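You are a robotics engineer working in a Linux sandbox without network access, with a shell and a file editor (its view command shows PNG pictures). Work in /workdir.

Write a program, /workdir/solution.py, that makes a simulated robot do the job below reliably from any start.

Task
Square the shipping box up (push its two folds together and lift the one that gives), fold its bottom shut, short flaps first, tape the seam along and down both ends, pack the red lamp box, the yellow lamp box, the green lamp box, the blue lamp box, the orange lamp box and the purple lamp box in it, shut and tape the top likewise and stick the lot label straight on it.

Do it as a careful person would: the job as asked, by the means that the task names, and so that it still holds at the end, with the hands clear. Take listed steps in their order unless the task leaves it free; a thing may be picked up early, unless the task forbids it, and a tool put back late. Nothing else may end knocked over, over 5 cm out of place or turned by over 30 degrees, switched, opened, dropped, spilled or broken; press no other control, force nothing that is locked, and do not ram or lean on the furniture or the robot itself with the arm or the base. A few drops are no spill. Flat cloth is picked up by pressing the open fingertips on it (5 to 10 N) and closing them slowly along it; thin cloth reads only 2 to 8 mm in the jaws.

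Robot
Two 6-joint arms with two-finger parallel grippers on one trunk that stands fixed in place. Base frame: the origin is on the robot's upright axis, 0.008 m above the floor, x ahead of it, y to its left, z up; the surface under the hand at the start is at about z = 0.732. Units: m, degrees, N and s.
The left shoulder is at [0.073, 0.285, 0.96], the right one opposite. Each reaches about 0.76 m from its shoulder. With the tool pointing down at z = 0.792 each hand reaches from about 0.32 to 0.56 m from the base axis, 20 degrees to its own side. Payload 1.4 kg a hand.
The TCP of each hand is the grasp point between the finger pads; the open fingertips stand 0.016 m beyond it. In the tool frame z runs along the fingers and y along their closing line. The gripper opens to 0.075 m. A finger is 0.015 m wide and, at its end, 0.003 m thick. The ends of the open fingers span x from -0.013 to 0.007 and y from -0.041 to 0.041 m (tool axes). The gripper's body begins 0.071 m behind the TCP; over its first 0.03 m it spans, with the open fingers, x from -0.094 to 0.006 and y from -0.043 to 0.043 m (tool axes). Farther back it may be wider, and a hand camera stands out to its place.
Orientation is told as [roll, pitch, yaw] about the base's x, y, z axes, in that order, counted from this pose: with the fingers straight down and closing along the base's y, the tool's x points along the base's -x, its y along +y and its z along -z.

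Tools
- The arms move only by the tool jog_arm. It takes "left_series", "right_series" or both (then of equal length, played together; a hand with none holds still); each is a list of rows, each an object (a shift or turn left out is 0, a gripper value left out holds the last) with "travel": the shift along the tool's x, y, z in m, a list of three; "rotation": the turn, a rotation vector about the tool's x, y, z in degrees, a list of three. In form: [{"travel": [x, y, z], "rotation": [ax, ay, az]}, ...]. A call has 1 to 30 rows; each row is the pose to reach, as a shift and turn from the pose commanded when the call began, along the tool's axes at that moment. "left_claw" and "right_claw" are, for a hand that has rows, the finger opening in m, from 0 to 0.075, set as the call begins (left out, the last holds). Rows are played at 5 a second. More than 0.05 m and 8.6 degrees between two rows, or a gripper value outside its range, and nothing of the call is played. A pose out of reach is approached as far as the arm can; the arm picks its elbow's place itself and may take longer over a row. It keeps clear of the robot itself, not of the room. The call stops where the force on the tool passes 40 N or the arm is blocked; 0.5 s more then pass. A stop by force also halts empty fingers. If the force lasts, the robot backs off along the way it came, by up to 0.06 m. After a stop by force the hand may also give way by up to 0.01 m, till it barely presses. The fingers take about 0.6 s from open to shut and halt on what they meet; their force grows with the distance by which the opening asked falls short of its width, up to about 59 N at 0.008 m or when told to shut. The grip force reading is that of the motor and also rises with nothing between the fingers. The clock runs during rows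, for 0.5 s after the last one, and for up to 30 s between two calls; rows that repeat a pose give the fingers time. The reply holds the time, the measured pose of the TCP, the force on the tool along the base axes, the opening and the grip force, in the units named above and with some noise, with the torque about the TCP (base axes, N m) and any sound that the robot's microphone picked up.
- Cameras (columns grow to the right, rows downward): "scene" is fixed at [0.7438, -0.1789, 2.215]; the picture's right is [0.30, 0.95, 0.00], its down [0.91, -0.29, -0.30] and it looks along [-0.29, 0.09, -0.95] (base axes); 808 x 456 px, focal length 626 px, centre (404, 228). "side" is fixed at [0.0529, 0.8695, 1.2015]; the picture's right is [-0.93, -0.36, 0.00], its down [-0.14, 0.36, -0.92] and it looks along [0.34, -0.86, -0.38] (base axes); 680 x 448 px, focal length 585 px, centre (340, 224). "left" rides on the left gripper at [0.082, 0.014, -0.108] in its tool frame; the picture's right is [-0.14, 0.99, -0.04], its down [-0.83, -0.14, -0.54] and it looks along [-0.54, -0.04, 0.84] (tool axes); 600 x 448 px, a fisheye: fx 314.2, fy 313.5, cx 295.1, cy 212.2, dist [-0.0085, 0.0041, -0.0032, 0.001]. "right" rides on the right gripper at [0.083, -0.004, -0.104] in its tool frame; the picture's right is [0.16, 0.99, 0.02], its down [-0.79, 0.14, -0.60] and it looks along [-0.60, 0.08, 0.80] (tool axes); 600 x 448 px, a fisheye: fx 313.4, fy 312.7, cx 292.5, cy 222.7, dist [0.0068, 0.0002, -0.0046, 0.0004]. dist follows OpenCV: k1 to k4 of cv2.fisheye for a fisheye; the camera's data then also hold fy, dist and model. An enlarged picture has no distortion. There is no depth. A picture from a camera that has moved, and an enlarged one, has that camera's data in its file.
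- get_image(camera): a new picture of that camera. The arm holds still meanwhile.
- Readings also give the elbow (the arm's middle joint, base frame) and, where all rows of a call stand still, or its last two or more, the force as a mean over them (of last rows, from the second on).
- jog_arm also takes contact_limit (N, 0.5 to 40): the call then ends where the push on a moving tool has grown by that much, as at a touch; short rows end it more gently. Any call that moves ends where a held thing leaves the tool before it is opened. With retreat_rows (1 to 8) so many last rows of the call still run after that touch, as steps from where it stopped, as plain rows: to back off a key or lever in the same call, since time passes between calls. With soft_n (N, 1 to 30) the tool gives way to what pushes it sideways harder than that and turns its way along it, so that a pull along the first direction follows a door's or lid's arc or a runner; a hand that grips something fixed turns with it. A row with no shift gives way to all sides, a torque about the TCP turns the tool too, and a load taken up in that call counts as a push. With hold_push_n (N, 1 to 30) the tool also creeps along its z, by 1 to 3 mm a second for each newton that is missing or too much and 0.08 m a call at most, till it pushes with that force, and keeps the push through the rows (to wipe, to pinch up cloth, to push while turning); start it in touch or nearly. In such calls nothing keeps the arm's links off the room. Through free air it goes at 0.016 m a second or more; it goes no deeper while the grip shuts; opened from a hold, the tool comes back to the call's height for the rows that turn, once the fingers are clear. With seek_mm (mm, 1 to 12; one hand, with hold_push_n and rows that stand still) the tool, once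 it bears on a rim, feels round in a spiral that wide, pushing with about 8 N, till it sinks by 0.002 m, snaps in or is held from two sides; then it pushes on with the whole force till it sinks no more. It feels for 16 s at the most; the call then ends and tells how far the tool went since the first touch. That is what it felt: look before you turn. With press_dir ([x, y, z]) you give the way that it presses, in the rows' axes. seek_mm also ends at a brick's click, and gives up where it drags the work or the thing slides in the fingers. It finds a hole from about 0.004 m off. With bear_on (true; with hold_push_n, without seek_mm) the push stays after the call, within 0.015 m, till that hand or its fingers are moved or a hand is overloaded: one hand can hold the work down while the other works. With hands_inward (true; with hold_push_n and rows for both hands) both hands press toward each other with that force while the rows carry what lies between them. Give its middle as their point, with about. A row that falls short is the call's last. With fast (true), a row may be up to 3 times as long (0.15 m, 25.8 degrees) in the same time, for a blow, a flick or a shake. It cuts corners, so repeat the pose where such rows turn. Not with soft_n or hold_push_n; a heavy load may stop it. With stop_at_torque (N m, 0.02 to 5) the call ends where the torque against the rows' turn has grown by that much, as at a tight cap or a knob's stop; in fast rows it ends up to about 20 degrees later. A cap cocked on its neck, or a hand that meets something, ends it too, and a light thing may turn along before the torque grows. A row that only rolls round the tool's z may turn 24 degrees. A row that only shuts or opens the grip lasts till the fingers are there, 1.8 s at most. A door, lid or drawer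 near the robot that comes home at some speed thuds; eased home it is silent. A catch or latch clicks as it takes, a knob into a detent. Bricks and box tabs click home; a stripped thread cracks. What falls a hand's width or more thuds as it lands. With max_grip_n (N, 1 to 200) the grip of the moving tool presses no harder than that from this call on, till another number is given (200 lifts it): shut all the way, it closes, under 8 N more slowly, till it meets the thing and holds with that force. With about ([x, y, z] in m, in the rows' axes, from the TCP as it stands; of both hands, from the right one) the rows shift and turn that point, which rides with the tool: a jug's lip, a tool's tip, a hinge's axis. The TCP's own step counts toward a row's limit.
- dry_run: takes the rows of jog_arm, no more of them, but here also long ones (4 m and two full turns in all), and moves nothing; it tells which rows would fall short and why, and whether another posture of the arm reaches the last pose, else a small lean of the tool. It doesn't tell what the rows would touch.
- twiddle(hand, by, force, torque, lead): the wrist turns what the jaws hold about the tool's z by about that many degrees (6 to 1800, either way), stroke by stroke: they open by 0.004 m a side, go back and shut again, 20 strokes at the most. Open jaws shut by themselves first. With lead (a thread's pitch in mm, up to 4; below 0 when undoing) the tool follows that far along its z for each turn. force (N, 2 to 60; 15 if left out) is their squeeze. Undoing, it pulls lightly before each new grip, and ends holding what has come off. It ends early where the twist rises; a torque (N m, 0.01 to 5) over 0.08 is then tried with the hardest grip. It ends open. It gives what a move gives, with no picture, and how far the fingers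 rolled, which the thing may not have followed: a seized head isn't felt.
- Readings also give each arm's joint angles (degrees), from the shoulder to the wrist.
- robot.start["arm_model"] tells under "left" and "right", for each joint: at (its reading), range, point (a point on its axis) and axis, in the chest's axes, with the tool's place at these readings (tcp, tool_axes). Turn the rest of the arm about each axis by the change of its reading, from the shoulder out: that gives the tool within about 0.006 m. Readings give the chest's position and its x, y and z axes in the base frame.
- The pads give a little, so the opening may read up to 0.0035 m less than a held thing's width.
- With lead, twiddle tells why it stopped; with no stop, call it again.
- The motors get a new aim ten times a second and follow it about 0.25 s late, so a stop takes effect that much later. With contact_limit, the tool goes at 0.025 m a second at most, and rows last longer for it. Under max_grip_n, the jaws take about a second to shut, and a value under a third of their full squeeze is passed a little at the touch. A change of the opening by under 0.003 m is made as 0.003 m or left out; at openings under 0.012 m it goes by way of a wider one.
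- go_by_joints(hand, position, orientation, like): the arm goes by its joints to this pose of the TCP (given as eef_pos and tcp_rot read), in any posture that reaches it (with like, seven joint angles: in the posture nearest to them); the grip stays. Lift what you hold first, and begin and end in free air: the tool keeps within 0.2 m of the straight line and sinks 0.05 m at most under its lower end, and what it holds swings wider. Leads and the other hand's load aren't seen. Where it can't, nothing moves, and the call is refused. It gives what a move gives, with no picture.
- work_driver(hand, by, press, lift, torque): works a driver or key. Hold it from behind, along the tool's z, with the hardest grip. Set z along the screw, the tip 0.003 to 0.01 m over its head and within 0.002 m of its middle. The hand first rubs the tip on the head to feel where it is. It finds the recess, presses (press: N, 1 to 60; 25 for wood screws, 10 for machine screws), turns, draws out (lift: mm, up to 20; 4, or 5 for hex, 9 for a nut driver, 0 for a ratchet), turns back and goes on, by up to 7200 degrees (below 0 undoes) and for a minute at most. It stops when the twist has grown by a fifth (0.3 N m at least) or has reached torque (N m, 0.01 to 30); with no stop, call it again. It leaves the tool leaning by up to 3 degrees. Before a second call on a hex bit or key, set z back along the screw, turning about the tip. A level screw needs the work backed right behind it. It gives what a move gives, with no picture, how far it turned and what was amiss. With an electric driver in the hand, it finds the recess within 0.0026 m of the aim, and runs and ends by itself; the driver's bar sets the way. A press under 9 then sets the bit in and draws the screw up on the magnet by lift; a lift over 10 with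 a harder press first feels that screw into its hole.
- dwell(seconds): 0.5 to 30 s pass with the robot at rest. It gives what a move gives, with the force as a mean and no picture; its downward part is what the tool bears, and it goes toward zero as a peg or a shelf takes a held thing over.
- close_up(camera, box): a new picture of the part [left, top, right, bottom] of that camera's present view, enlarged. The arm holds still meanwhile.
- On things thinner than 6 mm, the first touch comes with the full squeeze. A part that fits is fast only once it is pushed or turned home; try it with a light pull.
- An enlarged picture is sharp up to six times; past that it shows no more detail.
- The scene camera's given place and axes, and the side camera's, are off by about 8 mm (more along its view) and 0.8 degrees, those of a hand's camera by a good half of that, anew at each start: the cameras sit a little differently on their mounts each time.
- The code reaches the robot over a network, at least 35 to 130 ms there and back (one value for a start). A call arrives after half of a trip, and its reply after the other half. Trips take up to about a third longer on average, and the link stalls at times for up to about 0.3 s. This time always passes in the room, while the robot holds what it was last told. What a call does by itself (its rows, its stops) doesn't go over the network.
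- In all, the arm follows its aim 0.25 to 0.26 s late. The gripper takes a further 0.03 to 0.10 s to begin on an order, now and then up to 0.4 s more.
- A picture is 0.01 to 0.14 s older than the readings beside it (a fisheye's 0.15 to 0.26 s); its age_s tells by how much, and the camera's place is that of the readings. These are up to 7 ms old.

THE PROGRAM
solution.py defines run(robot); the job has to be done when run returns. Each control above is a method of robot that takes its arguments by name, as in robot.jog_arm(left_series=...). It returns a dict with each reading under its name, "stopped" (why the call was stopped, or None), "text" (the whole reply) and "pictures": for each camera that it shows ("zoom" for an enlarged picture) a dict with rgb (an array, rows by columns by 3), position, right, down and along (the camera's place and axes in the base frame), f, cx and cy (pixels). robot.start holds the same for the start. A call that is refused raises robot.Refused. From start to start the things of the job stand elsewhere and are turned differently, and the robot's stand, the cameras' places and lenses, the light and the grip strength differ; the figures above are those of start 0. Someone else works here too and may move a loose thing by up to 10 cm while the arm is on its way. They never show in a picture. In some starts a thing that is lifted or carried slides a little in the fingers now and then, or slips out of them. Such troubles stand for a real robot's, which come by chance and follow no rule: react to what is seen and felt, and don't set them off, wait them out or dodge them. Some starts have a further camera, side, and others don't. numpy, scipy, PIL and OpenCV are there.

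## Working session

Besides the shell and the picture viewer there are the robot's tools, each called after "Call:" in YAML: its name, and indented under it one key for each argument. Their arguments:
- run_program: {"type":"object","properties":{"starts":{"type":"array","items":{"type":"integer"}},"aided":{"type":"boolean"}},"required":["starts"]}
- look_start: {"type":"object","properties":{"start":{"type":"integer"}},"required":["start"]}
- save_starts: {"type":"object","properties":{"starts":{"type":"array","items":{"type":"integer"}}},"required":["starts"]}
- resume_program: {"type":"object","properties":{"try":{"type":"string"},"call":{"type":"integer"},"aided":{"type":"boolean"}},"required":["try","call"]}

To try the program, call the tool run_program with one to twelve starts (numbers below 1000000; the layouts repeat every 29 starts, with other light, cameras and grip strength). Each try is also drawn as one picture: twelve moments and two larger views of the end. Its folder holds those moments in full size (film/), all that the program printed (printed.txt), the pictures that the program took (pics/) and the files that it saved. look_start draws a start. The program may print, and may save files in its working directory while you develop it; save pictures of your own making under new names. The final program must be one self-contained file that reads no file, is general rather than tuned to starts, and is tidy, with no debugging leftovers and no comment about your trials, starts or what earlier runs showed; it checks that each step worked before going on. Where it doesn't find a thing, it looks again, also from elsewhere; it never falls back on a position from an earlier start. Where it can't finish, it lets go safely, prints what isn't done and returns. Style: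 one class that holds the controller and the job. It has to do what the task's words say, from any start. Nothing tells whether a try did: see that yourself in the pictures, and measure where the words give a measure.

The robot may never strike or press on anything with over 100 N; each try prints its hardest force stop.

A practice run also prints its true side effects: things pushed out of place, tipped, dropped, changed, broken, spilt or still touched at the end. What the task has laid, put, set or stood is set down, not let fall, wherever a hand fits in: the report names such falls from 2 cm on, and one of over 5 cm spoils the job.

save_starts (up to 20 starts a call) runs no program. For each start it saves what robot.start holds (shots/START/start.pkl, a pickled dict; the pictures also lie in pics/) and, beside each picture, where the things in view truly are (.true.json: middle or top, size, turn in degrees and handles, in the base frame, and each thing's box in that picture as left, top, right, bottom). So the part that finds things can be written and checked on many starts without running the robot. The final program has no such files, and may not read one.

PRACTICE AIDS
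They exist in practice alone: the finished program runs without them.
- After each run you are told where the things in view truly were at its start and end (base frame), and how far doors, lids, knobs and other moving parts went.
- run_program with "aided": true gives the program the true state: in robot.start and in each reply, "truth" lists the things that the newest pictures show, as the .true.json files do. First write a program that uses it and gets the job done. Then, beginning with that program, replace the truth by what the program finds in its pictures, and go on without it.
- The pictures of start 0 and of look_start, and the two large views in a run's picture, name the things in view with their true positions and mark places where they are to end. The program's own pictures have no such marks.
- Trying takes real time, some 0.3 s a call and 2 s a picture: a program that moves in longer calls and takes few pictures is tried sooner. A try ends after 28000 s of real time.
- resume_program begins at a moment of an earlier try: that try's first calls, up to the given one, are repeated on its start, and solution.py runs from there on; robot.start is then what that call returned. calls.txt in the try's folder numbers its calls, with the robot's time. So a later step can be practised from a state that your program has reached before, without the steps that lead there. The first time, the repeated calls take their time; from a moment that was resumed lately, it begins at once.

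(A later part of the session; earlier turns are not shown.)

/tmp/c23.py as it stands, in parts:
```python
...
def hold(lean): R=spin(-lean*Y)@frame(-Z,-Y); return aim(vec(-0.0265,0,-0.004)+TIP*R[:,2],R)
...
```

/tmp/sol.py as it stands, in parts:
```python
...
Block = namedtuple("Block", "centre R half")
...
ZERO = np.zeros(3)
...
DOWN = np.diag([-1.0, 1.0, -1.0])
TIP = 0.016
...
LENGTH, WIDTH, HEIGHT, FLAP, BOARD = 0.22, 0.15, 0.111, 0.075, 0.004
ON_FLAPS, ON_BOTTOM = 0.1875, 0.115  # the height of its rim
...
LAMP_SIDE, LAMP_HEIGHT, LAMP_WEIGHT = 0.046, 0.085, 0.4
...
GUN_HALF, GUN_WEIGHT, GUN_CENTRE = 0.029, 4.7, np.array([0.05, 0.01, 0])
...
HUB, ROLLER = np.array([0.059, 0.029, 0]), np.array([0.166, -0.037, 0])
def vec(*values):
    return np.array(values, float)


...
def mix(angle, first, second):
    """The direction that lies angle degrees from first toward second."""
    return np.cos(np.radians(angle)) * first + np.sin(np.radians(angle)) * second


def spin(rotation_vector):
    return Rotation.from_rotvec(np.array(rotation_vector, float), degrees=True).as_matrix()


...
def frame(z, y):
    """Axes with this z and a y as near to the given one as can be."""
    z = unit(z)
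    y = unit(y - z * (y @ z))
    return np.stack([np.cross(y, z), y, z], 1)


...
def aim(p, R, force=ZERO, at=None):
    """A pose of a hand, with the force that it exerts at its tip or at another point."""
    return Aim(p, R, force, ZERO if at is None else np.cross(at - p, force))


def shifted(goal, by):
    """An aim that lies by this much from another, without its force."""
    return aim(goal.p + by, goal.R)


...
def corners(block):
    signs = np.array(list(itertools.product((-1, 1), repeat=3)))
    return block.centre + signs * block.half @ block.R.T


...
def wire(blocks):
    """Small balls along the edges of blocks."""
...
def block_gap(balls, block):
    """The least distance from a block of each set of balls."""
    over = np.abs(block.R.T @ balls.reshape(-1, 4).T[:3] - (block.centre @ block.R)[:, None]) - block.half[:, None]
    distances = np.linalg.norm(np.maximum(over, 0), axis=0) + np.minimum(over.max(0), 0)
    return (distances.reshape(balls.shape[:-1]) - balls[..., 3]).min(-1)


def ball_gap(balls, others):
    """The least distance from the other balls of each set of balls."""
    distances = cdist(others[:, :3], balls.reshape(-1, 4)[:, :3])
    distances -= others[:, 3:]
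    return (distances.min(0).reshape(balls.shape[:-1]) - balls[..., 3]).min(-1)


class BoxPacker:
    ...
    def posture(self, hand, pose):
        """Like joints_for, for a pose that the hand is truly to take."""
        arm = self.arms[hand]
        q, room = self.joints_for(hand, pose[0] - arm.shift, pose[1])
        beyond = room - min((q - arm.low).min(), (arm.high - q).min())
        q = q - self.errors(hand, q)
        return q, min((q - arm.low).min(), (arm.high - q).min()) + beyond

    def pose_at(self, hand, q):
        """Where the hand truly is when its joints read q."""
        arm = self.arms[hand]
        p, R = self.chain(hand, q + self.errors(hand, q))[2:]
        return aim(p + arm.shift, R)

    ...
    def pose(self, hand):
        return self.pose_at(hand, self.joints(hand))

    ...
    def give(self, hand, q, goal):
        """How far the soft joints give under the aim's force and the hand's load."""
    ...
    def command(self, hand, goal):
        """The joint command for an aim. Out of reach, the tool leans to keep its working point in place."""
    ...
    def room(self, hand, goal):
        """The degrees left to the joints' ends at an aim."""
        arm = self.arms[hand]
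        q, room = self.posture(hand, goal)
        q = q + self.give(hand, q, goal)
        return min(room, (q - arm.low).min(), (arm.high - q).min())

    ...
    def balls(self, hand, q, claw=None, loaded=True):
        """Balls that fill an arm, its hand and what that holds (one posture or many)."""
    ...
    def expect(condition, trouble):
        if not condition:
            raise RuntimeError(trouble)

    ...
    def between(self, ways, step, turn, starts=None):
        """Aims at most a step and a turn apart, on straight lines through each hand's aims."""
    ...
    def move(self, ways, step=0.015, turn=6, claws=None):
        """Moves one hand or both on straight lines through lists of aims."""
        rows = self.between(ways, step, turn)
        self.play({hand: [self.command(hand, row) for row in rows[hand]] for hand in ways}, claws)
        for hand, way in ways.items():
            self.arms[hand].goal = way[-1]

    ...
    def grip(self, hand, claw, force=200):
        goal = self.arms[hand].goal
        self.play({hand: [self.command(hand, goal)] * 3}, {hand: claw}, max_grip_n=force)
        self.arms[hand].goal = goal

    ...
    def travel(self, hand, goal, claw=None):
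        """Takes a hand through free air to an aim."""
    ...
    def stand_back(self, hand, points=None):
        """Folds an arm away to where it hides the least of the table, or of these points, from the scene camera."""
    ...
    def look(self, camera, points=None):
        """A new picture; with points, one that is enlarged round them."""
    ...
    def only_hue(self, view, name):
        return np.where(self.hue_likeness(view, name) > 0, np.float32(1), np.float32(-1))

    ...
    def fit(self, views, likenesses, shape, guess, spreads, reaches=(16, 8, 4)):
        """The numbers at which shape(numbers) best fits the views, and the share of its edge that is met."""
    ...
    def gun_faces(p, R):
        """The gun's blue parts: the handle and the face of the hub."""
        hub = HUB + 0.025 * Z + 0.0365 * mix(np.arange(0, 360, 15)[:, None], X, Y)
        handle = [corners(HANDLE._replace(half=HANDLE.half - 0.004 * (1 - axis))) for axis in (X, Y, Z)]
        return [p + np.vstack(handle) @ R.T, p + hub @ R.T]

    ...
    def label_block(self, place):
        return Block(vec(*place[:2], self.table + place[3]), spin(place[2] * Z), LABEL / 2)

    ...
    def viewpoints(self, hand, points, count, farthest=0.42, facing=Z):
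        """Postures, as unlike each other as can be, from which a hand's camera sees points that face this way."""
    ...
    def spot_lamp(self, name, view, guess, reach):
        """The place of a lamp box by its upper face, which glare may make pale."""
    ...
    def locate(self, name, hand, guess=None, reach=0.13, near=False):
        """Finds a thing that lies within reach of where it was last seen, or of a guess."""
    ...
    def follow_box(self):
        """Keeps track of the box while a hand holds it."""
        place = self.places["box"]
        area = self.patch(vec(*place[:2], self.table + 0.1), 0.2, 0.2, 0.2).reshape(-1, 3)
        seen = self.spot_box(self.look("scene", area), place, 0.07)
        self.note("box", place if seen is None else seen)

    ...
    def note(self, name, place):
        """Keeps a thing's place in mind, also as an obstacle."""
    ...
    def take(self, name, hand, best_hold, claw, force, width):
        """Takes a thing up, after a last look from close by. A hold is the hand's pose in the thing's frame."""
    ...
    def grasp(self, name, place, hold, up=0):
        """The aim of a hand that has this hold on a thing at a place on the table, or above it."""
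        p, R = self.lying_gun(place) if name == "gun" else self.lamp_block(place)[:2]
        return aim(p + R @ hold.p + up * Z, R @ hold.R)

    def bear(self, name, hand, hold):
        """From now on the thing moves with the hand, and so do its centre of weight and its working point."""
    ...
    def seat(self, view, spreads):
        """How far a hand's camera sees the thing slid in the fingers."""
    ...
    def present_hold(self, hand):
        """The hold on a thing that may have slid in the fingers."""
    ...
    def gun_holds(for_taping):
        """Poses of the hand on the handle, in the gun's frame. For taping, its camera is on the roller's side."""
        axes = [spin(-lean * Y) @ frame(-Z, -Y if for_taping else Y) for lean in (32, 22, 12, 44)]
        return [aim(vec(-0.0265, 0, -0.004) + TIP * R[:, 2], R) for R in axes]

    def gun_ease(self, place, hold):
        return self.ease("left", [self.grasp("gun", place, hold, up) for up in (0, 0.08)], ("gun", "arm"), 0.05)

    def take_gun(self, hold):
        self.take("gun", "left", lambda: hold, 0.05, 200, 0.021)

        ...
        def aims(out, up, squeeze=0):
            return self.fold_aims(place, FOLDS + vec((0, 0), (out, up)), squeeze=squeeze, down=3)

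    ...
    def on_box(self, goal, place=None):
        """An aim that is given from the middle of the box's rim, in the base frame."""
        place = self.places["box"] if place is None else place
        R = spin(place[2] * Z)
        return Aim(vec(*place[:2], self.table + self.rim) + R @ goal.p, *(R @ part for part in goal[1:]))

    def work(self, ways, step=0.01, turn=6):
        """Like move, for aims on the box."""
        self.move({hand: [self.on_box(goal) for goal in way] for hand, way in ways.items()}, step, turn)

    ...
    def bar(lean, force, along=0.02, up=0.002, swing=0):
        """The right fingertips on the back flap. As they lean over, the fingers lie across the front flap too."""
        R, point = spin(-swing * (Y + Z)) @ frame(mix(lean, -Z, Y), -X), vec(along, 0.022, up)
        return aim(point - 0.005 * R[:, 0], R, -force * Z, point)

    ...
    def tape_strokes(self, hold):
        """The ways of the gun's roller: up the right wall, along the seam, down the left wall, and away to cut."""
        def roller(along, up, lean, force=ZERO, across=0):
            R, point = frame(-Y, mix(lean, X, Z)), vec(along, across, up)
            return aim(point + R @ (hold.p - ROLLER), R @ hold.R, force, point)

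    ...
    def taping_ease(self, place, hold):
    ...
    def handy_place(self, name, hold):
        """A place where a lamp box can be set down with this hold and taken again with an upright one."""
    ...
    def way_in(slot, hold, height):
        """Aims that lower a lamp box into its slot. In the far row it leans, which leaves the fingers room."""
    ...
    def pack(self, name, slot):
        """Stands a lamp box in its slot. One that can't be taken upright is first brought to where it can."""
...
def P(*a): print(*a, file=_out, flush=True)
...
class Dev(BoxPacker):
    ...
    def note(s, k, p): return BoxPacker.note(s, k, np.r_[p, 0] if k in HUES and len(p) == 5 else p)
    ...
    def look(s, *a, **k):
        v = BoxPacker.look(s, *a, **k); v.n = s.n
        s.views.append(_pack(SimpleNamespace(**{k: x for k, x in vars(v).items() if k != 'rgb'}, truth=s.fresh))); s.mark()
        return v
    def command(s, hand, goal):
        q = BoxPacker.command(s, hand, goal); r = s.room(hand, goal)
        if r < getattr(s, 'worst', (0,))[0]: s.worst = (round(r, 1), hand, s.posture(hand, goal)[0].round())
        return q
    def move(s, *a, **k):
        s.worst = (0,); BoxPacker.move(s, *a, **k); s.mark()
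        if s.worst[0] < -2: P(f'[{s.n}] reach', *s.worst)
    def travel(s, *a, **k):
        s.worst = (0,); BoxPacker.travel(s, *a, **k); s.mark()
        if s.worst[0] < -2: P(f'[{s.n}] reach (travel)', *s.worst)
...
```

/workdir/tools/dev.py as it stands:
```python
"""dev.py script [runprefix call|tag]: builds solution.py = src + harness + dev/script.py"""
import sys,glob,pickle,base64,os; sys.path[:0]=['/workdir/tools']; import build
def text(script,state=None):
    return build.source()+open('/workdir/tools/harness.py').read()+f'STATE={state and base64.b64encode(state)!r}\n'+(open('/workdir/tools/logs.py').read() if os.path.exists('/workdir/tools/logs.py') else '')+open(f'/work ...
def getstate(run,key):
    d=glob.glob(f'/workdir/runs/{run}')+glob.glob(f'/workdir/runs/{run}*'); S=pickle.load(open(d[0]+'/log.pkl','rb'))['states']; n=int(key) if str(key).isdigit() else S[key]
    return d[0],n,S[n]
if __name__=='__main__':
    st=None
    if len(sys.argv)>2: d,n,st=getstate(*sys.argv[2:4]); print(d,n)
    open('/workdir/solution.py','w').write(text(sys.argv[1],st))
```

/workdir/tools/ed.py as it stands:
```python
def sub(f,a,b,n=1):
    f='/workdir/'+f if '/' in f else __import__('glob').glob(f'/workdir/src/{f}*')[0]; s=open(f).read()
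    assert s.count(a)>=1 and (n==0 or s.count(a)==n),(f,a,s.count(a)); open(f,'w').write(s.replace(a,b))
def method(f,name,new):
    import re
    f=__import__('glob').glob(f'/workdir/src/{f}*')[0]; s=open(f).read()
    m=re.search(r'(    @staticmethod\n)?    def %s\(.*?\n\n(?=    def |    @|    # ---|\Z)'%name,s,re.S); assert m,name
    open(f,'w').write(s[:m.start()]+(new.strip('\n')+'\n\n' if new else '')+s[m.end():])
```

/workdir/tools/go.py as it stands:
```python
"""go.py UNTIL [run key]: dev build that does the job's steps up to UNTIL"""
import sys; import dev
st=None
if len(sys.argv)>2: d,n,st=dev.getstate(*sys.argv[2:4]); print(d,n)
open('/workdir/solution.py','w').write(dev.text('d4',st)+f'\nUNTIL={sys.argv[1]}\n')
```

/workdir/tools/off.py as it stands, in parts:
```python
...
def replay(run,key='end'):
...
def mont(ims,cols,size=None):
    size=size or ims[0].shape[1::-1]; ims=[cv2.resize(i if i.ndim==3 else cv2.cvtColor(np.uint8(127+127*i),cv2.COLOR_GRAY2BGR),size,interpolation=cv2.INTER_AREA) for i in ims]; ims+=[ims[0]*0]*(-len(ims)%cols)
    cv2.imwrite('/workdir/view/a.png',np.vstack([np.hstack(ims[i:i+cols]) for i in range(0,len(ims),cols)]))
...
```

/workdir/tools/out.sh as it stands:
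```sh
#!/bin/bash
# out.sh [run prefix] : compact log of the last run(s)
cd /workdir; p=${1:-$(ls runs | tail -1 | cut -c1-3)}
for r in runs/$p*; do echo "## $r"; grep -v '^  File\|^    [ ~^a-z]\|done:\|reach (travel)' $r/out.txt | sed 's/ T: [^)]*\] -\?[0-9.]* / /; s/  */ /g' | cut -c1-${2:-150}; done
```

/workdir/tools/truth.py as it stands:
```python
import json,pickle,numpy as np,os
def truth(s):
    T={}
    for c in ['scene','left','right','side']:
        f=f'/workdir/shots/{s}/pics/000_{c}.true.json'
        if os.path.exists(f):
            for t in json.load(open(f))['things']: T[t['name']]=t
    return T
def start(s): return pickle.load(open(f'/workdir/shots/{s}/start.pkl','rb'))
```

View /workdir/view/a.png

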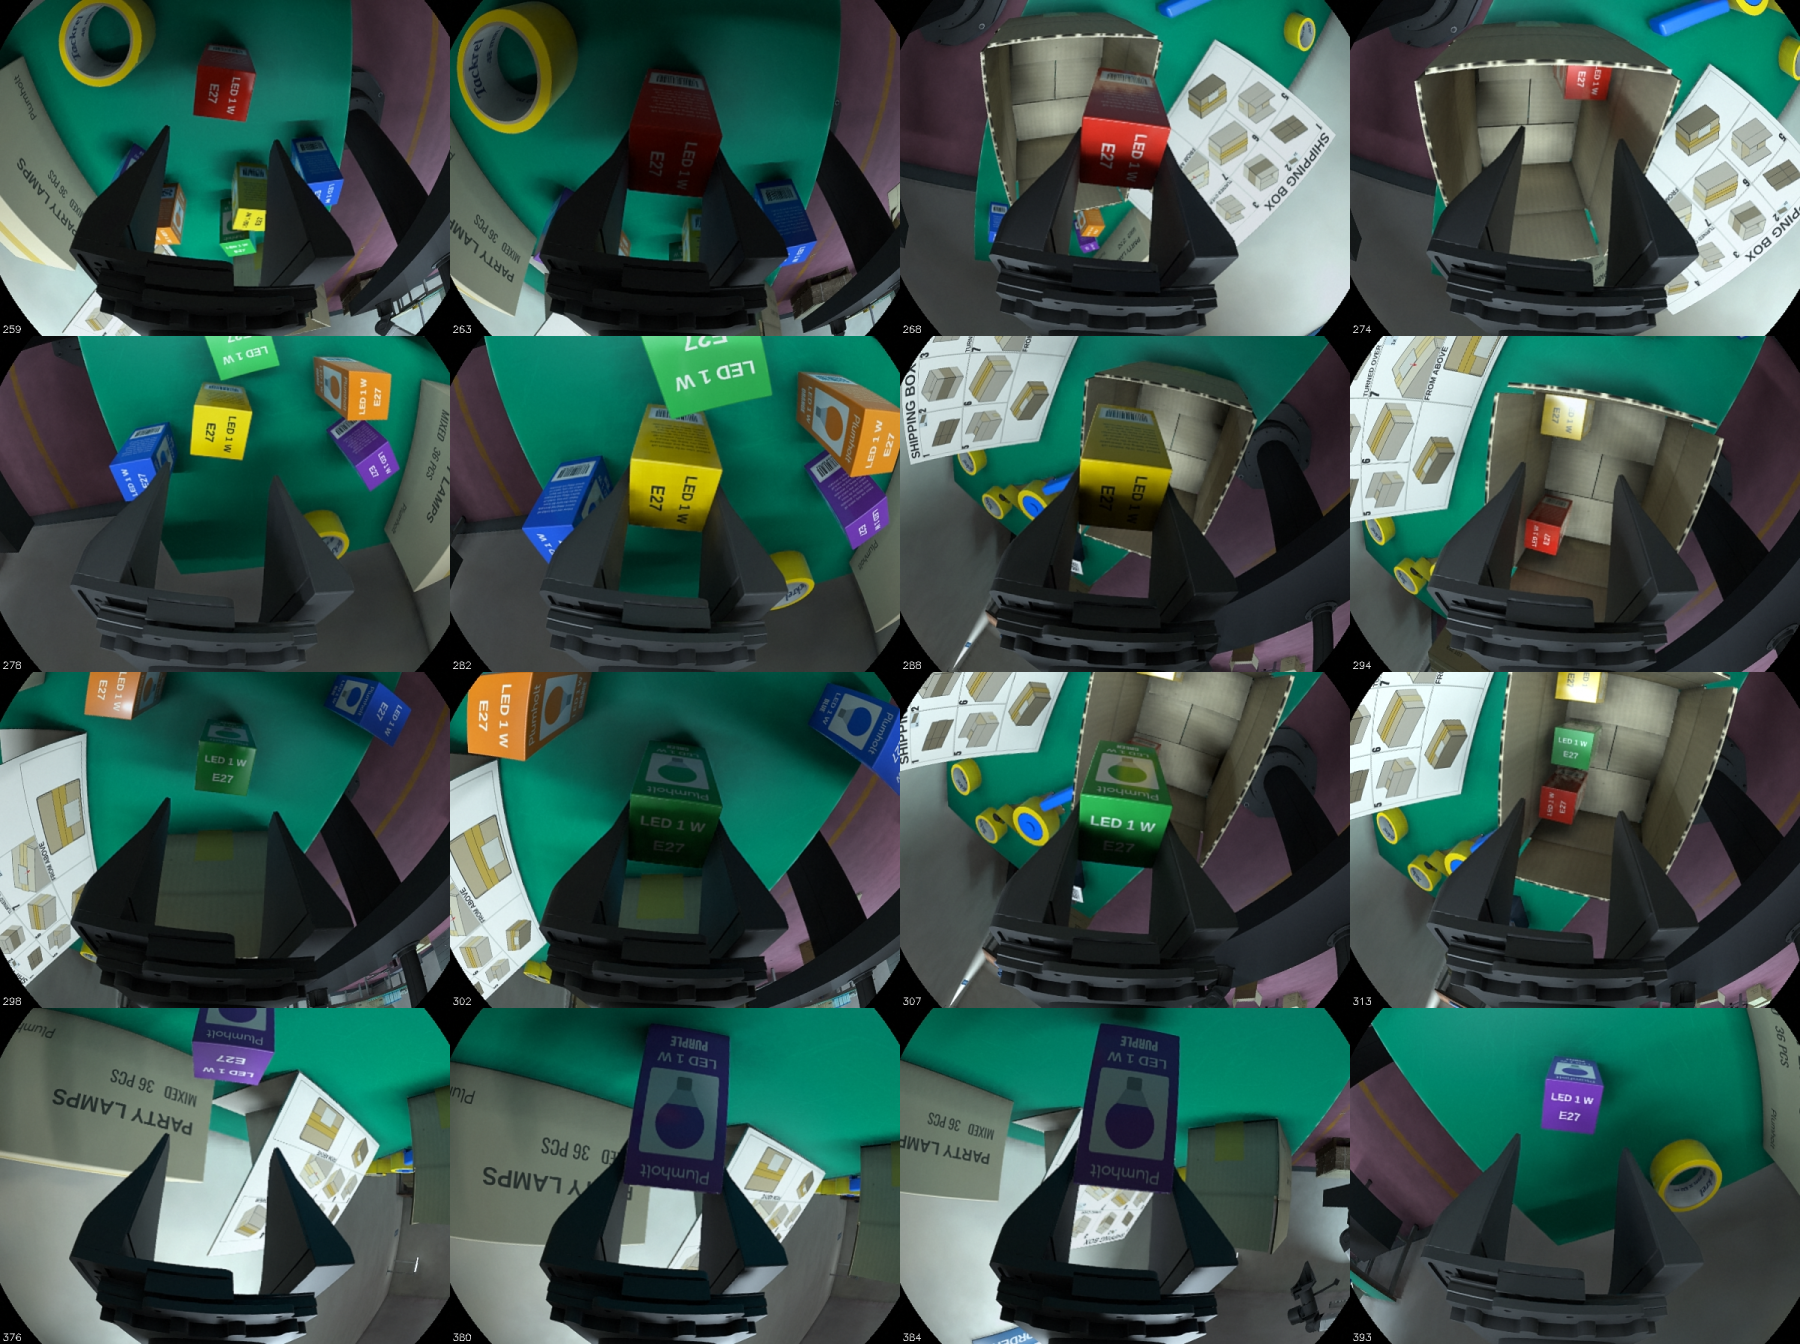

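```bash
cd /workdir && cat > /tmp/r4.py <<'E'
from off import *
b,V=replay('095'); print(b.places['box'])
names=lambda i:'sh' if i<1 else 'upper' if i<8 else f'fore{i-8}' if i<15 else 'wrist' if i<18 else 'body' if i<22 else 'cam' if i==22 else f'hand{i}'
def g2(gl,gr,place):
    A=b.balls('left',b.command('left',b.on_box(gl,place)),.022,False); B=b.balls('right',b.command('right',b.on_box(gr,place)),.02)
    D=cdist(A[:,:3],B[:,:3])-A[:,3:]-B[:,3]; i,j=np.unravel_index(D.argmin(),D.shape); return f'{D.min()*1000:.0f}{names(i)}-{names(j)}'
for place in (b.places['box'],vec(.46,.03,-79,90),vec(.46,.03,-88,90),vec(.46,.08,-80,90),vec(.5,.03,-80,90),vec(.43,.06,-75,90)):
  print(place, b.command('right',b.on_box(b.bar(80,19,swing=13),place)).round())
  for h,l in zip(b.gun_holds(True),(32,22,12,44)):
    if l==12: continue
    b.arms['left'].load=SimpleNamespace(weight=4.7,centre=(GUN_CENTRE-h.p)@h.R,point=(ROLLER-h.p)@h.R)
    s=b.tape_strokes(h)
    print(' ',l,'%.1f'%b.taping_ease(place,h),*[g2(g,s.hold[0],place) for g in (s.start[0],s.start[1],s.up[1],s.onto[-1],s.press[0])],[round(b.room('left',b.on_box(g,place))) for g in (s.start[1],s.up[1],s.onto[1],s.along[-1],s.down[-1],s.cut[-1])])
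E
./py /tmp/r4.py
```

```text
[  0.4588   0.0175 -68.828   91.0488]
[  0.4588   0.0175 -68.828   91.0488] [ 51.  48. 126. -43. 132.  -8.]
  32 -3.1 46fore5-fore0 43fore5-fore0 53fore5-fore0 74wrist-fore0 52cam-fore3 [-1, 18, -25, 30, 4, 16]
  22 -1.8 25fore5-fore0 22fore5-fore0 33fore5-fore0 54fore5-fore0 34fore5-fore0 [19, 18, -15, 24, -1, 8]
  44 -4.5 73fore5-fore0 70fore4-fore0 51cam-fore4 63cam-fore2 41cam-fore3 [-20, -13, -36, 38, 13, 28]
[  0.46   0.03 -79.    90.  ] [ 54.  51. 117. -37. 144.  -3.]
  32 1.0 49fore5-fore0 44fore5-fore0 40cam-fore4 61cam-fore2 32cam-fore3 [35, 34, 13, 34, 17, 32]
  22 1.0 23fore6-fore0 19fore6-fore0 32fore6-fore1 50wrist-fore0 35fore6-fore0 [32, 25, 32, 27, 9, 22]
  44 -2.6 74fore4-fore0 72fore5-fore0 38cam-fore4 59cam-fore2 37cam-fore2 [17, 28, -20, 45, 27, 43]
[  0.46   0.03 -88.    90.  ] [ 55.  53. 110. -29. 151.   4.]
  32 -1.1 43fore6-fore0 37fore6-fore0 23cam-fore5 43cam-fore2 11cam-fore3 [48, 40, 31, 42, 29, 43]
  22 -0.9 15fore6-fore0 13fore6-fore0 25cam-fore5 45wrist-fore0 13cam-fore4 [40, 32, 40, 33, 21, 36]
  44 -0.2 56cam-fore2 55cam-fore3 23cam-fore4 43cam-fore2 19cam-fore3 [32, 40, -1, 54, 27, 38]
[  0.46   0.08 -80.    90.  ] [ 58.  57. 104. -28. 147.   0.]
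  32 1.0 71fore6-fore0 64fore6-fore0 36cam-fore4 62cam-fore2 28cam-fore3 [46, 38, 38, 36, 22, 40]
  22 1.0 41fore6-fore0 37fore6-fore0 36cam-fore5 67cam-fore2 29cam-fore4 [36, 29, 36, 27, 14, 29]
  44 1.0 72cam-fore2 71cam-fore3 37cam-fore4 64cam-fore2 38cam-fore2 [40, 40, 16, 48, 26, 37]
[  0.5    0.03 -80.    90.  ] [ 50.  55. 110. -33. 141.  -4.]
  32 -1.6 61fore5-fore0 57fore5-fore0 50cam-fore4 74cam-fore2 42cam-fore3 [24, 34, -13, 42, 26, 41]
  22 1.0 38fore5-fore0 34fore6-fore0 48fore6-fore1 69fore6-fore0 43cam-fore4 [36, 29, 23, 34, 19, 31]
  44 -3.7 80cam-fore2 80fore4-fore0 51cam-fore4 66cam-fore2 39cam-fore3 [-13, 11, -30, 53, 37, 45]
[  0.43   0.06 -75.    90.  ] [ 59.  51. 117. -37. 144.  -2.]
  32 1.0 56fore6-fore0 50fore6-fore0 36cam-fore5 59cam-fore2 30cam-fore3 [39, 32, 29, 28, 9, 25]
  22 0.1 27fore6-fore0 24fore6-fore0 34fore6-fore1 48wrist-fore0 34cam-fore4 [29, 22, 28, 21, 1, 15]
  44 0.8 77cam-fore2 75cam-fore3 34cam-fore4 58cam-fore2 36cam-fore2 [35, 32, 6, 38, 20, 38]
```

```bash
cd /workdir && cat > /tmp/r4.py <<'E'
from off import *
b,V=replay('095')
def holds():
    return [(l,aim(vec(-0.0265, 0, -0.004) + TIP * R[:, 2], R)) for l in (12,17,22,27,32,38,44) for R in [spin(-l * Y) @ frame(-Z, -Y)]]
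def best(place,bars):
    B=[b.balls('right',b.command('right',b.on_box(g,place)),.02) for g in bars]; rr=[b.room('right',b.on_box(g,place)) for g in bars]; out=[[] for g in bars]
    for l,h in holds():
        b.arms['left'].load=SimpleNamespace(weight=4.7,centre=(GUN_CENTRE-h.p)@h.R,point=(ROLLER-h.p)@h.R)
        s=b.tape_strokes(h); aims=[b.on_box(g,place) for g in (s.start[1],s.up[1],s.up[2],s.press[0],s.down[-1])]
        room=min(b.room('left',g) for g in aims[1:])
        A=b.balls('left',np.array([b.command('left',g) for g in aims[:4]]),.022,False) if room>-10 else None
        for o,k,r in zip(out,B,rr): o.append((min(room,r,1000*ball_gap(A,k).min()-18) if room>-10 else room,l))
    return [max(o) for o in out]
P_=[(0.02,13),(0.02,3),(0.02,22),(0,13),(0,22),(-.015,22)]
print(' '*22,*[f'{a},{s}'.rjust(8) for a,s in P_])
for rim in (ON_BOTTOM,ON_FLAPS):
  b.rim=rim
  for x in (.43,.47):
    for y in (.0,.03,.06):
      for w in (-65,-72,-80):
        print(f'{rim:.2f} {x} {y:.2f} {w}    ',*[f'{m:4.0f}@{l} ' for m,l in best(vec(x,y,w,90),[b.bar(80,19,a,swing=s) for a,s in P_])])
E
./py /tmp/r4.py
```

```text
                        0.02,13   0.02,3  0.02,22     0,13     0,22 -0.015,22
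0.12 0.43 0.00 -65      -15@17   -11@17   -15@22   -12@17   -15@22   -15@22 
0.12 0.43 0.00 -72       -3@27    -0@27    -4@32    -1@27    -3@27    -2@27 
0.12 0.43 0.00 -80        6@38     1@32    10@38    12@38    12@38    11@38 
0.12 0.43 0.03 -65       -2@32    -2@32    -2@32    -2@32    -2@32    -2@32 
0.12 0.43 0.03 -72        8@38     8@38     8@38     8@38     8@38     8@38 
0.12 0.43 0.03 -80        8@44     3@44    10@32    11@32    10@44     9@44 
0.12 0.43 0.06 -65        4@38     4@38     4@38     4@38     4@38     4@38 
0.12 0.43 0.06 -72       16@44    16@44    16@44    16@44    16@44    15@44 
0.12 0.43 0.06 -80        7@44     7@44     8@27    10@44     9@44     8@44 
0.12 0.47 0.00 -65      -10@12    -3@12   -17@17    -8@12   -17@17   -17@17 
0.12 0.47 0.00 -72       -2@22     4@22    -5@22    -1@22    -5@22    -4@22 
0.12 0.47 0.00 -80       10@32    10@32    10@32    10@32    10@32    10@32 
0.12 0.47 0.03 -65       -2@22    -2@22    -2@22    -2@22    -2@22    -2@22 
0.12 0.47 0.03 -72        8@32     8@32     8@32     8@32     8@32     8@32 
0.12 0.47 0.03 -80       16@27    12@38    16@32    20@32    14@38    13@38 
0.12 0.47 0.06 -65        4@32     4@32     4@32     4@32     4@32     4@32 
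0.12 0.47 0.06 -72       14@38    14@38    14@38    14@38    14@38    14@38 
0.12 0.47 0.06 -80       17@44    17@44    14@44    22@38    13@44    12@44 
0.19 0.43 0.00 -65      -24@12   -24@12   -24@12   -24@12   -24@12   -24@12 
0.19 0.43 0.00 -72        6@12     6@12     6@12     6@12     6@12     5@12 
0.19 0.43 0.00 -80       13@17    11@17    10@22    13@17    10@22    10@22 
0.19 0.43 0.03 -65        1@12     1@12     1@12     1@12     1@12     1@12 
0.19 0.43 0.03 -72        9@17     9@17     9@17     9@17     9@17     9@17 
0.19 0.43 0.03 -80       14@22    13@17    12@27    17@27    10@27     9@27 
0.19 0.43 0.06 -65        7@17     7@17     7@17     7@17     7@17     7@17 
0.19 0.43 0.06 -72       13@27    13@27    13@27    13@27    13@27    13@27 
0.19 0.43 0.06 -80       13@17    17@32    10@27    18@22     9@32     8@32 
0.19 0.47 0.00 -65      -27@12   -27@12   -27@12   -27@12   -27@12   -27@12 
0.19 0.47 0.00 -72      -12@12   -12@12   -12@12   -12@12   -12@12   -12@12 
0.19 0.47 0.00 -80       13@17    16@12    13@17    13@17    13@17    13@17 
0.19 0.47 0.03 -65      -14@12   -14@12   -14@12   -14@12   -14@12   -14@12 
0.19 0.47 0.03 -72       10@12    10@12    10@12    10@12    10@12    10@12 
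0.19 0.47 0.03 -80       19@17    19@17    16@22    19@17    14@22    13@22 
0.19 0.47 0.06 -65        7@12     7@12     7@12     7@12     7@12     7@12 
0.19 0.47 0.06 -72       13@22    13@22    13@22    13@22    13@22    13@22 
0.19 0.47 0.06 -80       23@22    21@22    14@27    24@22    13@27    12@27 
```

```bash
cd /workdir && cat > /tmp/r5.py <<'E'
from off import *
b,V=replay('095')
def hold(l): R=spin(-l * Y) @ frame(-Z, -Y); return aim(vec(-0.0265, 0, -0.004) + TIP * R[:, 2], R)
def ev(g,place,l):
    h=hold(l); b.note('box',place)
    b.arms['left'].load=SimpleNamespace(weight=4.7,centre=(GUN_CENTRE-h.p)@h.R,point=(ROLLER-h.p)@h.R)
    s=b.tape_strokes(h); rows=b.between({'left':[b.on_box(x) for x in s.along[:4]]},.02,8,{'left':b.on_box(s.press[0])})['left']
    A=b.balls('left',np.array([b.command('left',x) for x in [b.on_box(s.press[0])]+rows]),.022,False)
    B=b.balls('right',b.command('right',b.on_box(g)),.02)
    return ' %3.0f/%3.0f/%3.0f/%3.0f'%(b.room('right',b.on_box(g)),1000*ball_gap(A,B).min(),1000*min(block_gap(B[2:],k) for k in b.obstacles['robot']),1000*min(block_gap(B,k) for k in b.obstacles['box']))
C=[(ON_BOTTOM,.73,vec(.42,.05,-72,90),44),(ON_BOTTOM,.73,vec(.47,.02,-75,90),32),(ON_BOTTOM,.73,vec(.45,.05,-82,90),32),(ON_FLAPS,.73,vec(.42,.05,-72,90),22),(ON_FLAPS,.75,vec(.46,.04,-80,90),17)]
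print('room/arm/robot/box')
for lean,sw,off in [(84,16,(-.01,-.115,0)),(84,16,(.02,-.125,-.04)),(78,16,(-.01,-.115,0)),(70,16,(.02,-.12,-.04)),(70,16,(0,-.12,-.05)),(60,16,(0,-.12,-.07)),(70,25,(0,-.12,-.05)),(70,35,(0,-.12,-.05)),(74,16,(0,-.12,-.04))]:
    g=shifted(b.bar(lean,0,.01,.016,sw),vec(*off)); o=[]
    for b.rim,b.table,p,l in C: o.append(ev(g,p,l))
    print(f'{lean} {sw} {off}'.ljust(30),*o)
E
./py /tmp/r5.py
```

```text
room/arm/robot/box
84 16 (-0.01, -0.115, 0)         12/ 56/ 10/ 18   13/ 24/ 21/ 18    5/ 25/ 18/ 19   12/  4/ 22/ 19    8/ -4/ 57/ 19
84 16 (0.02, -0.125, -0.04)       3/101/-31/ 18   -1/ 68/-16/ 18    5/ 69/-13/ 18   13/ 48/ 21/ 18    9/ 36/ 52/ 18
78 16 (-0.01, -0.115, 0)         13/ 46/ 15/ 18   18/ 16/ 47/ 18    8/ 16/ 37/ 18   13/ -5/ 15/ 18   10/-16/ 54/ 19
70 16 (0.02, -0.12, -0.04)       19/ 52/ 14/ 10   23/ 27/ 47/ 10   15/ 40/ 31/ 10   19/ 24/ 12/ 10   17/ 12/ 44/ 10
70 16 (0, -0.12, -0.05)          18/ 62/  2/ 10   22/ 34/ 38/ 10   14/ 48/ 22/ 10   18/ 29/  6/ 10   16/ 19/ 41/ 10
60 16 (0, -0.12, -0.07)          26/ 50/ 12/  8   28/ 20/ 54/  8   23/ 21/ 32/  8   26/ 11/  1/  8   24/  9/ 37/  8
70 25 (0, -0.12, -0.05)           9/ 45/ -8/  8   10/ 45/ 36/  8   10/ 21/ 23/  9    9/ 31/  7/  8    9/ 20/ 44/  9
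70 35 (0, -0.12, -0.05)         -16/ 25/ -9/  7    2/ 10/ 45/  6  -60/ 15/ 28/  8  -25/  6/  8/  7  -57/  7/ 44/  8
74 16 (0, -0.12, -0.04)          15/ 65/ -1/ 11   20/ 40/ 31/ 11   11/ 49/ 16/ 11   15/ 29/  9/ 11   13/ 17/ 43/ 11
```

```bash
cd /workdir && ./py - <<'E'
import ed
ed.sub('65','''        held, lifted = self.bar(80, 19, swing=13), self.bar(84, 0, 0.01, 0.016, 16)
''','''        def lifted(lean, *off):
            return shifted(self.bar(lean, 0, 0.01, 0.016, 16), vec(*off))

        held, steeper = self.bar(80, 19, swing=13), 6 * (self.rim == ON_BOTTOM)
''')
ed.sub('65','''give_way=[self.bar(82, 0, swing=16), lifted, shifted(lifted, vec(-0.01, -0.115, 0)), shifted(lifted, vec(0.02, -0.125, -0.04))],''','''give_way=[self.bar(82, 0, swing=16), lifted(84, 0, 0, 0), lifted(84 - steeper, -0.01, -0.115, 0),
                      lifted(84 - 2 * steeper, 0.017, -0.124, -0.04)],''')
ed.sub('65','roller(0.127, 0.004, 14), roller(0.118, 0.027, 12), roller(0.092, 0.025, 10)','roller(0.127, 0.004, 15), roller(0.118, 0.027, 16), roller(0.092, 0.025, 11)')
ed.method('65','taping_ease','''    def taping_ease(self, place, hold):
        """Like ease, for the left hand's reach to both ends and for its distance from the right arm."""
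        strokes = self.tape_strokes(hold)
        aims = [self.on_box(goal, place) for goal in (strokes.start[1], *strokes.up[1:], *strokes.press, strokes.down[-1])]
        room = min(self.room("left", goal) for goal in aims[1:])
        if room < -6:
            return room
        holder = self.balls("right", self.command("right", self.on_box(strokes.hold[0], place)), 0.02)
        q = [self.posture("left", goal)[0] for goal in aims[:4]]
        balls = self.balls("left", np.array([angles + self.give("left", angles, goal) for angles, goal in zip(q, aims)]), 0.02, False)
        return min(1, (room + 2) / 12, (ball_gap(balls, holder).min() - 0.02) / 0.012)
''')
ed.sub('65','''            taping = max(self.taping_ease(place + drift, hold) for hold in self.gun_holds(True))
''','''            taping = min(max(self.taping_ease(place + share * drift, hold) for hold in self.gun_holds(True)) for share in (0.3, 1))
''')
ed.sub('65','vec(0.003, -0.01, 3, 0)','vec(0, -0.016, 7, 0)')
ed.sub('65','''return 2 * self.taping_ease(self.places["box"], hold) + max(0, self.gun_ease(self.places["gun"], hold))''','''return 3 * self.taping_ease(self.places["box"], hold) + max(0, self.gun_ease(self.places["gun"], hold))''')
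ed.sub('50','for lean in (32, 22, 12, 44)]','for lean in (27, 22, 32, 17, 38, 12, 44)]')
ed.method('50','bear','''    def bear(self, name, hand, hold):
        """From now on the thing moves with the hand, and so do its centre of weight and its working point."""
        weight, points = (GUN_WEIGHT, vec(GUN_CENTRE, ROLLER)) if name == "gun" else (LAMP_WEIGHT, vec(ZERO, ZERO))
        p, R = self.grasp(name, self.places[name], hold)[:2]
        balls = wire(self.obstacles.pop(name))
        balls[:, :3] = (balls[:, :3] - p) @ R
        centre, point = (points - hold.p) @ hold.R
        self.arms[hand].load = SimpleNamespace(name=name, weight=weight, centre=centre, point=point, balls=balls, hold=hold)
''')
ed.method('50','slid','''    @staticmethod
    def slid(faces, slide):
        """Points of the held gun after a shift and a turn about the finger pads."""
        return [(face + TIP * Z) @ spin(slide[3:]).T - TIP * Z + slide[:3] for face in faces]
''')
ed.method('50','seat','''    def seat(self, view, spreads):
        """How far the left hand's camera sees the gun slid in the fingers."""
        load, (p, R, _, _) = self.arms["left"].load, self.pose_at("left", view.q)
        likeness = cv2.morphologyEx(self.only_hue(view, "blue"), cv2.MORPH_CLOSE, np.ones((9, 9)))
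        slide, met = self.fit([view], [likeness], lambda slide: [p + face @ R.T for face in self.slid(load.faces, slide)],
                              load.slide, spreads, (48, 24, 12, 5))
        P("   seat", slide, round(met, 2)) if spreads[0] < .01 else 0
        return slide if met > 0.4 else load.slide
''')
ed.method('50','present_hold','''    def present_hold(self):
        """The hold on the gun, which may have slid in the fingers."""
        load = self.arms["left"].load
        load.slide = self.seat(self.look("left"), (0.003, 0.0005, 0.0003, 0.5, 5, 1.5)) * (1, 0, 1, 0, 1, 0)
        R = load.first_hold.R @ spin(-load.slide[3:])
        load.hold = aim(load.first_hold.p - R @ self.slid([ZERO], load.slide)[0], R)
        return load.hold
''')
ed.sub('65','self.present_hold("left")','self.present_hold()')
ed.method('50','take_gun','''    def take_gun(self, hold):
        """Takes the gun up, and notes how the hand's camera sees it sit in the fingers."""
        self.take("gun", "left", lambda: hold, 0.05, 200, 0.021)
        load, view = self.arms["left"].load, self.look("left")
        load.faces, load.first_hold, load.slide = self.gun_faces(-hold.p @ hold.R, hold.R.T), hold, np.zeros(6)
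        for _ in range(3):
            load.faces = self.slid(load.faces, self.seat(view, (0.01, 0.005, 0.01, 3, 5, 3)))
''')
ed.method('50','set_down','''    def release(self, hand, claw):
        """Lets go of a thing that has been lowered onto something. It tells how much too high the hand stands."""
        arm = self.arms[hand]
        miss = (self.pose(hand).p - arm.goal.p)[2]
        arm.load, arm.goal = None, shifted(arm.goal, max(0, miss - 0.003) * Z)
        self.move({hand: [arm.goal]})
        self.grip(hand, claw)
        return miss

    def set_down(self, hand, place, claw):
        """Lowers what a hand bears till it stands at a place on the table, and lets go."""
        load = self.arms[hand].load
        self.travel(hand, self.grasp(load.name, place, load.hold, 0.04))
        hold = self.present_hold() if load.name == "gun" else load.hold
        self.move({hand: [self.grasp(load.name, place, hold, up) for up in (0.012, 0.008, 0.004, -0.001)]}, 0.01)
        self.note(load.name, place)
        self.release(hand, claw)
        self.move({hand: [self.grasp(load.name, place, hold, 0.08)]})
''')
ed.method('75','pack','''    def pack(self, name, slot):
        """Stands a lamp box in its slot. One that can't be taken upright is first brought to where it can."""
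        for _ in range(3):
            side, height = self.locate(name, "right")[3:5]
            hold = self.take(name, "right", partial(self.best_lamp_hold, name), side + 0.016, 12, side)
            if hold.R[2, 2] < -0.99:
                break
            self.set_down("right", self.handy_place(name, hold), side + 0.016)
        self.expect(self.arms["right"].load, "the hand gets no upright hold")
        way = self.way_in(slot, hold, height)
        self.travel("right", self.on_box(way[0]))
        self.follow_box()
        self.work({"right": way[:3]}, 0.02)
        self.work({"right": way[3:]}, 0.012)
        P("   miss", self.release("right", side + 0.01))
        above = shifted(way[1], 0.02 * Z - 1.3 * slot[0] * X)
        self.work({"right": [shifted(way[-1], 0.03 * Z), *way[2:0:-1], above]}, 0.02)
        guess = vec(*self.on_box(aim(vec(*slot, 0), DOWN)).p[:2], 0, side, height + 1.5 * BOARD, 0)
        seen = self.spot_lamp(name, self.look("right"), guess, 0.03)
        P("   packed", name, None if seen is None else (seen - guess)[:2] @ spin(self.places["box"][2] * Z)[:2, :2])
''')
E
./py tools/go.py 16 095 s15
```

```text
/workdir/runs/095_start6 449
```

Call:
resume_program:
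  try: "095_start6"
  call: 449
  aided: true

```text
start 6: the program ran to its end; ended at 966 s after 58 calls; force stops 0; side effects: the hand isn't clear of small carton; picture: runs/096_start6/film.png
truly, at the start (base frame, m): red lamp box middle [0.498, -0.524, 0.777], turned 70.0 degrees; shipping box inside top [0.45, -0.009, 0.813], turned -81.0 degrees; yellow lamp box middle [0.495, -0.355, 0.777], turned -109.0 degrees; green lamp box middle [0.524, -0.287, 0.777], turned -173.0 degrees; blue lamp box middle [0.408, -0.385, 0.777], turned 87.0 degrees; orange lamp box middle [0.627, -0.336, 0.777], turned 89.0 degrees; purple lamp box middle [0.648, -0.413, 0.777], turned -55.0 degrees; lot label middle [0.488, 0.412, 0.809], turned -63.0 degrees; shipping box left bottom flap middle [0.404, 0.019, 0.743], turned to 0.0 degrees (shut 90.0, open 0.0); shipping box front bottom flap middle [0.406, -0.016, 0.736], turned to 0.0 degrees (shut 90.0, open 0.0); shipping box right bottom flap middle [0.44, -0.198, 0.739], turned to -0.0 degrees (shut 90.0, open 0.0); shipping box back bottom flap middle [0.43, -0.164, 0.745], turned to 0.0 degrees (shut 90.0, open 0.0); shipping box left wall middle [0.493, 0.034, 0.743], turned to 2.0 degrees (shut 90.0, open 0.0); shipping box back wall middle [0.523, -0.149, 0.745], turned to 178.0 degrees (shut 90.0, open 0.0); shipping box left top flap middle [0.581, 0.049, 0.743], turned to 0.0 degrees (shut 90.0, open 0.0); shipping box front top flap middle [0.591, 0.015, 0.736], turned to 0.0 degrees (shut 90.0, open 0.0)
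truly, at the end (base frame, m): shipping box middle [0.532, 0.04, 0.792], turned -71.0 degrees; red lamp box middle [0.482, 0.091, 0.784], turned -70.0 degrees; yellow lamp box middle [0.536, -0.051, 0.784], turned 112.0 degrees; green lamp box middle [0.51, 0.019, 0.781], turned -161.0 degrees; blue lamp box middle [0.43, 0.062, 0.784], turned -70.0 degrees; orange lamp box middle [0.476, -0.066, 0.784], turned -70.0 degrees; purple lamp box middle [0.45, 0.0, 0.781], turned -159.0 degrees; lot label middle [0.488, 0.412, 0.809], turned -63.0 degrees; blue tape gun middle [0.628, 0.269, 0.763], turned 55.0 degrees; shipping box left wall middle [0.424, 0.117, 0.792], turned to 87.6 degrees (shut 90.0, open 0.0); shipping box left top flap middle [0.438, 0.082, 0.844], turned to 89.9 degrees (shut 90.0, open 0.0); shipping box front top flap middle [0.496, 0.027, 0.847], turned to 90.2 degrees (shut 90.0, open 0.0); label feeder middle [0.522, 0.429, 0.772], turned -63.0 degrees; shipping box front bottom flap middle [0.496, 0.027, 0.736], turned to 90.0 degrees (shut 90.0, open 0.0); shipping box back top flap middle [0.425, -0.004, 0.847], turned to 90.1 degrees (shut 90.0, open 0.0); shipping box right top flap middle [0.483, -0.058, 0.844], turned to 89.9 degrees (shut 90.0, open 0.0)
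truly, parts that move: shipping box left bottom flap turns from 90 (shut) to 0 (open) degrees: 0 at the start, 0 to 90 on the way, 89.7 at the end; shipping box front bottom flap turns from 90 (shut) to 0 (open) degrees: 0 at the start, 0 to 90.3 on the way, 90 at the end; shipping box right bottom flap turns from 90 (shut) to 0 (open) degrees: -0 at the start, -0 to 90 on the way, 89.7 at the end; shipping box back bottom flap turns from 90 (shut) to 0 (open) degrees: 0 at the start, 0 to 90.3 on the way, 90 at the end; shipping box left wall turns from 90 (shut) to 0 (open) degrees: 2 at the start, 2 to 87.6 on the way, 87.6 at the end; shipping box back wall turns from 90 (shut) to 0 (open) degrees: 178 at the start, 92.4 to 178 on the way, 92.4 at the end; shipping box left top flap turns from 90 (shut) to 0 (open) degrees: 0 at the start, 0 to 98.1 on the way, 89.9 at the end; shipping box front top flap turns from 90 (shut) to 0 (open) degrees: 0 at the start, -0.6 to 90.3 on the way, 90.2 at the end
```

```bash
cd /workdir && bash tools/out.sh
```

```text
## runs/096_start6
 box [ 0.4608 0.012 -70.6387 92.3362] 0.89
 box [ 0.4609 0.0119 -70.702 92.3111] 0.87
 seat [ 0.0006 0.0003 -0.0001 0.0511 -1.7743 -0.4615] 0.94
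[466] reach -13.3 left [ 53. 64. 14. 63. 142. 62.]
 press [-2. 2. 0.] [-3. -3. -6.] 12
 press [-5. 2. 2.] [-1. -5. -8.] 13
 press [-10. 2. 1.] [ 0. -5. -7.] 13
 rips 2 [-6. 10. 10.]
 rips 0 [-2. -4. -1.]
 rips 5 [-2. -4. -4.]
 box [ 0.4608 0.0122 -70.6865 91.952 ] 0.7
 rips 0 [1. 4. 7.]
 [484] over 90 in None th [87.5, 92.5] bb=90 bt=90 ft=90 rb=89 rt=89
 press [2. 3. 7.] [ 2. -5. -3.] 23
 press [3. 2. 8.] [ 1. -5. -2.] 23
 press [5. 2. 9.] [-2. -6. -2.] 23
 rips 1 [1. 7. 9.]
 [491] far wall 90 in None th [87.6, 92.4] bb=90 bt=90 ft=90 rb=89 rt=89
[496] !! heard: snap
 seat [ 0.0003 0.0001 -0. -0.0713 0.0948 0.7917] 0.78
 [507] taped 90 in None th [87.6] bt=90 fb=90 ft=90 lb=89 lt=89
== [507] t=966.0 s16
== [507] t=966.0 end
```

```bash
cd /workdir
./py - <<'E'
from off import *
b,V=replay('096')
print([(v.n,v.camera) for v in V]); print(b.places['label'],b.table,b.truth['lot label'],b.truth['label feeder'])
s=cv2.imread('/workdir/runs/095_start6/pics/'+sorted(os.listdir('/workdir/runs/095_start6/pics'))[1])
mont([v.rgb[...,::-1].copy() for v in V if v.n in (491,507)],2,(680,448))
E
ls view; grep -l -i leaflet exp/*.py | head
```

```text
[(451, 'scene'), (453, 'scene'), (456, 'left'), (461, 'left'), (465, 'left'), (478, 'scene'), (481, 'right'), (484, 'side'), (491, 'side'), (502, 'left'), (507, 'side')]
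[  0.4888   0.4135 -63.2726   0.0751] 0.7330934708305954 {'name': 'lot label', 'centre': [0.488, 0.412, 0.809], 'size': [0.06, 0.09, 0.0], 'yaw': -63.0, 'tilt': 0, 'foot_top_z': [0.809, 0.81]} {'name': 'label feeder', 'centre': [0.522, 0.429, 0.772], 'size': [0.12, 0.118, 0.075], 'yaw': -63.0, 'tilt': 0, 'foot_top_z': [0.734, 0.809]}
a.png
```

View /workdir/view/a.png

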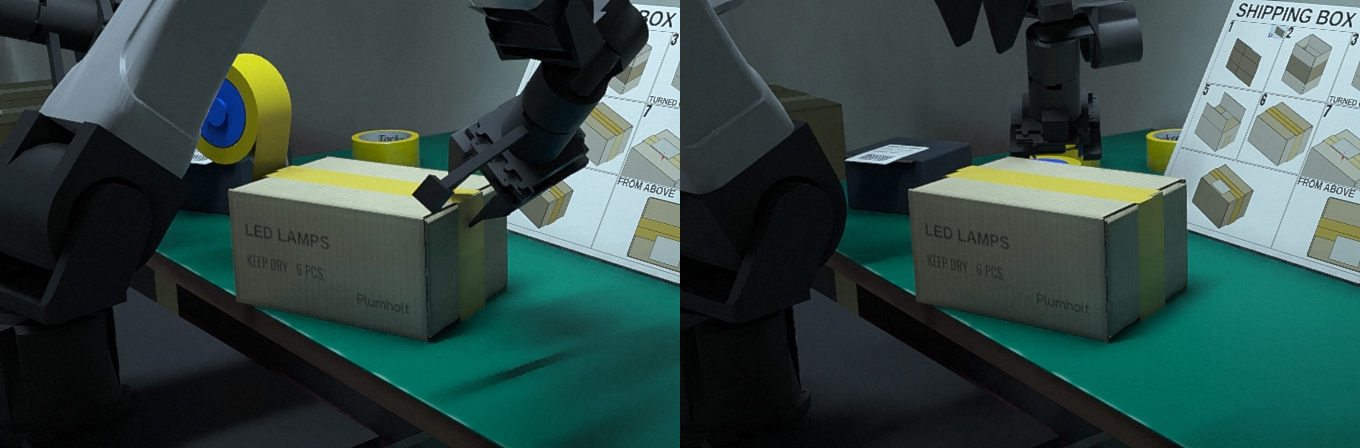

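```bash
cd /workdir && cat > dev/d9.py <<'E'
def main(s):
    s.stand_back('left')
    s.look('scene',corners(Block(vec(.74,.08,.83),np.eye(3),vec(.07,.12,.05))))
    L=s.label_block(s.places['label'])
    s.look('side',corners(L._replace(half=L.half+.01)))
    for q in s.viewpoints('left',corners(L),2,.15,.7*mix(20,-L.R[:,1],Z)):
        s.travel('left',s.pose_at('left',q)); s.look('left',corners(L._replace(half=L.half+.02)))
E
./py tools/dev.py d9 096 s16
```

```text
/workdir/runs/096_start6 507
```

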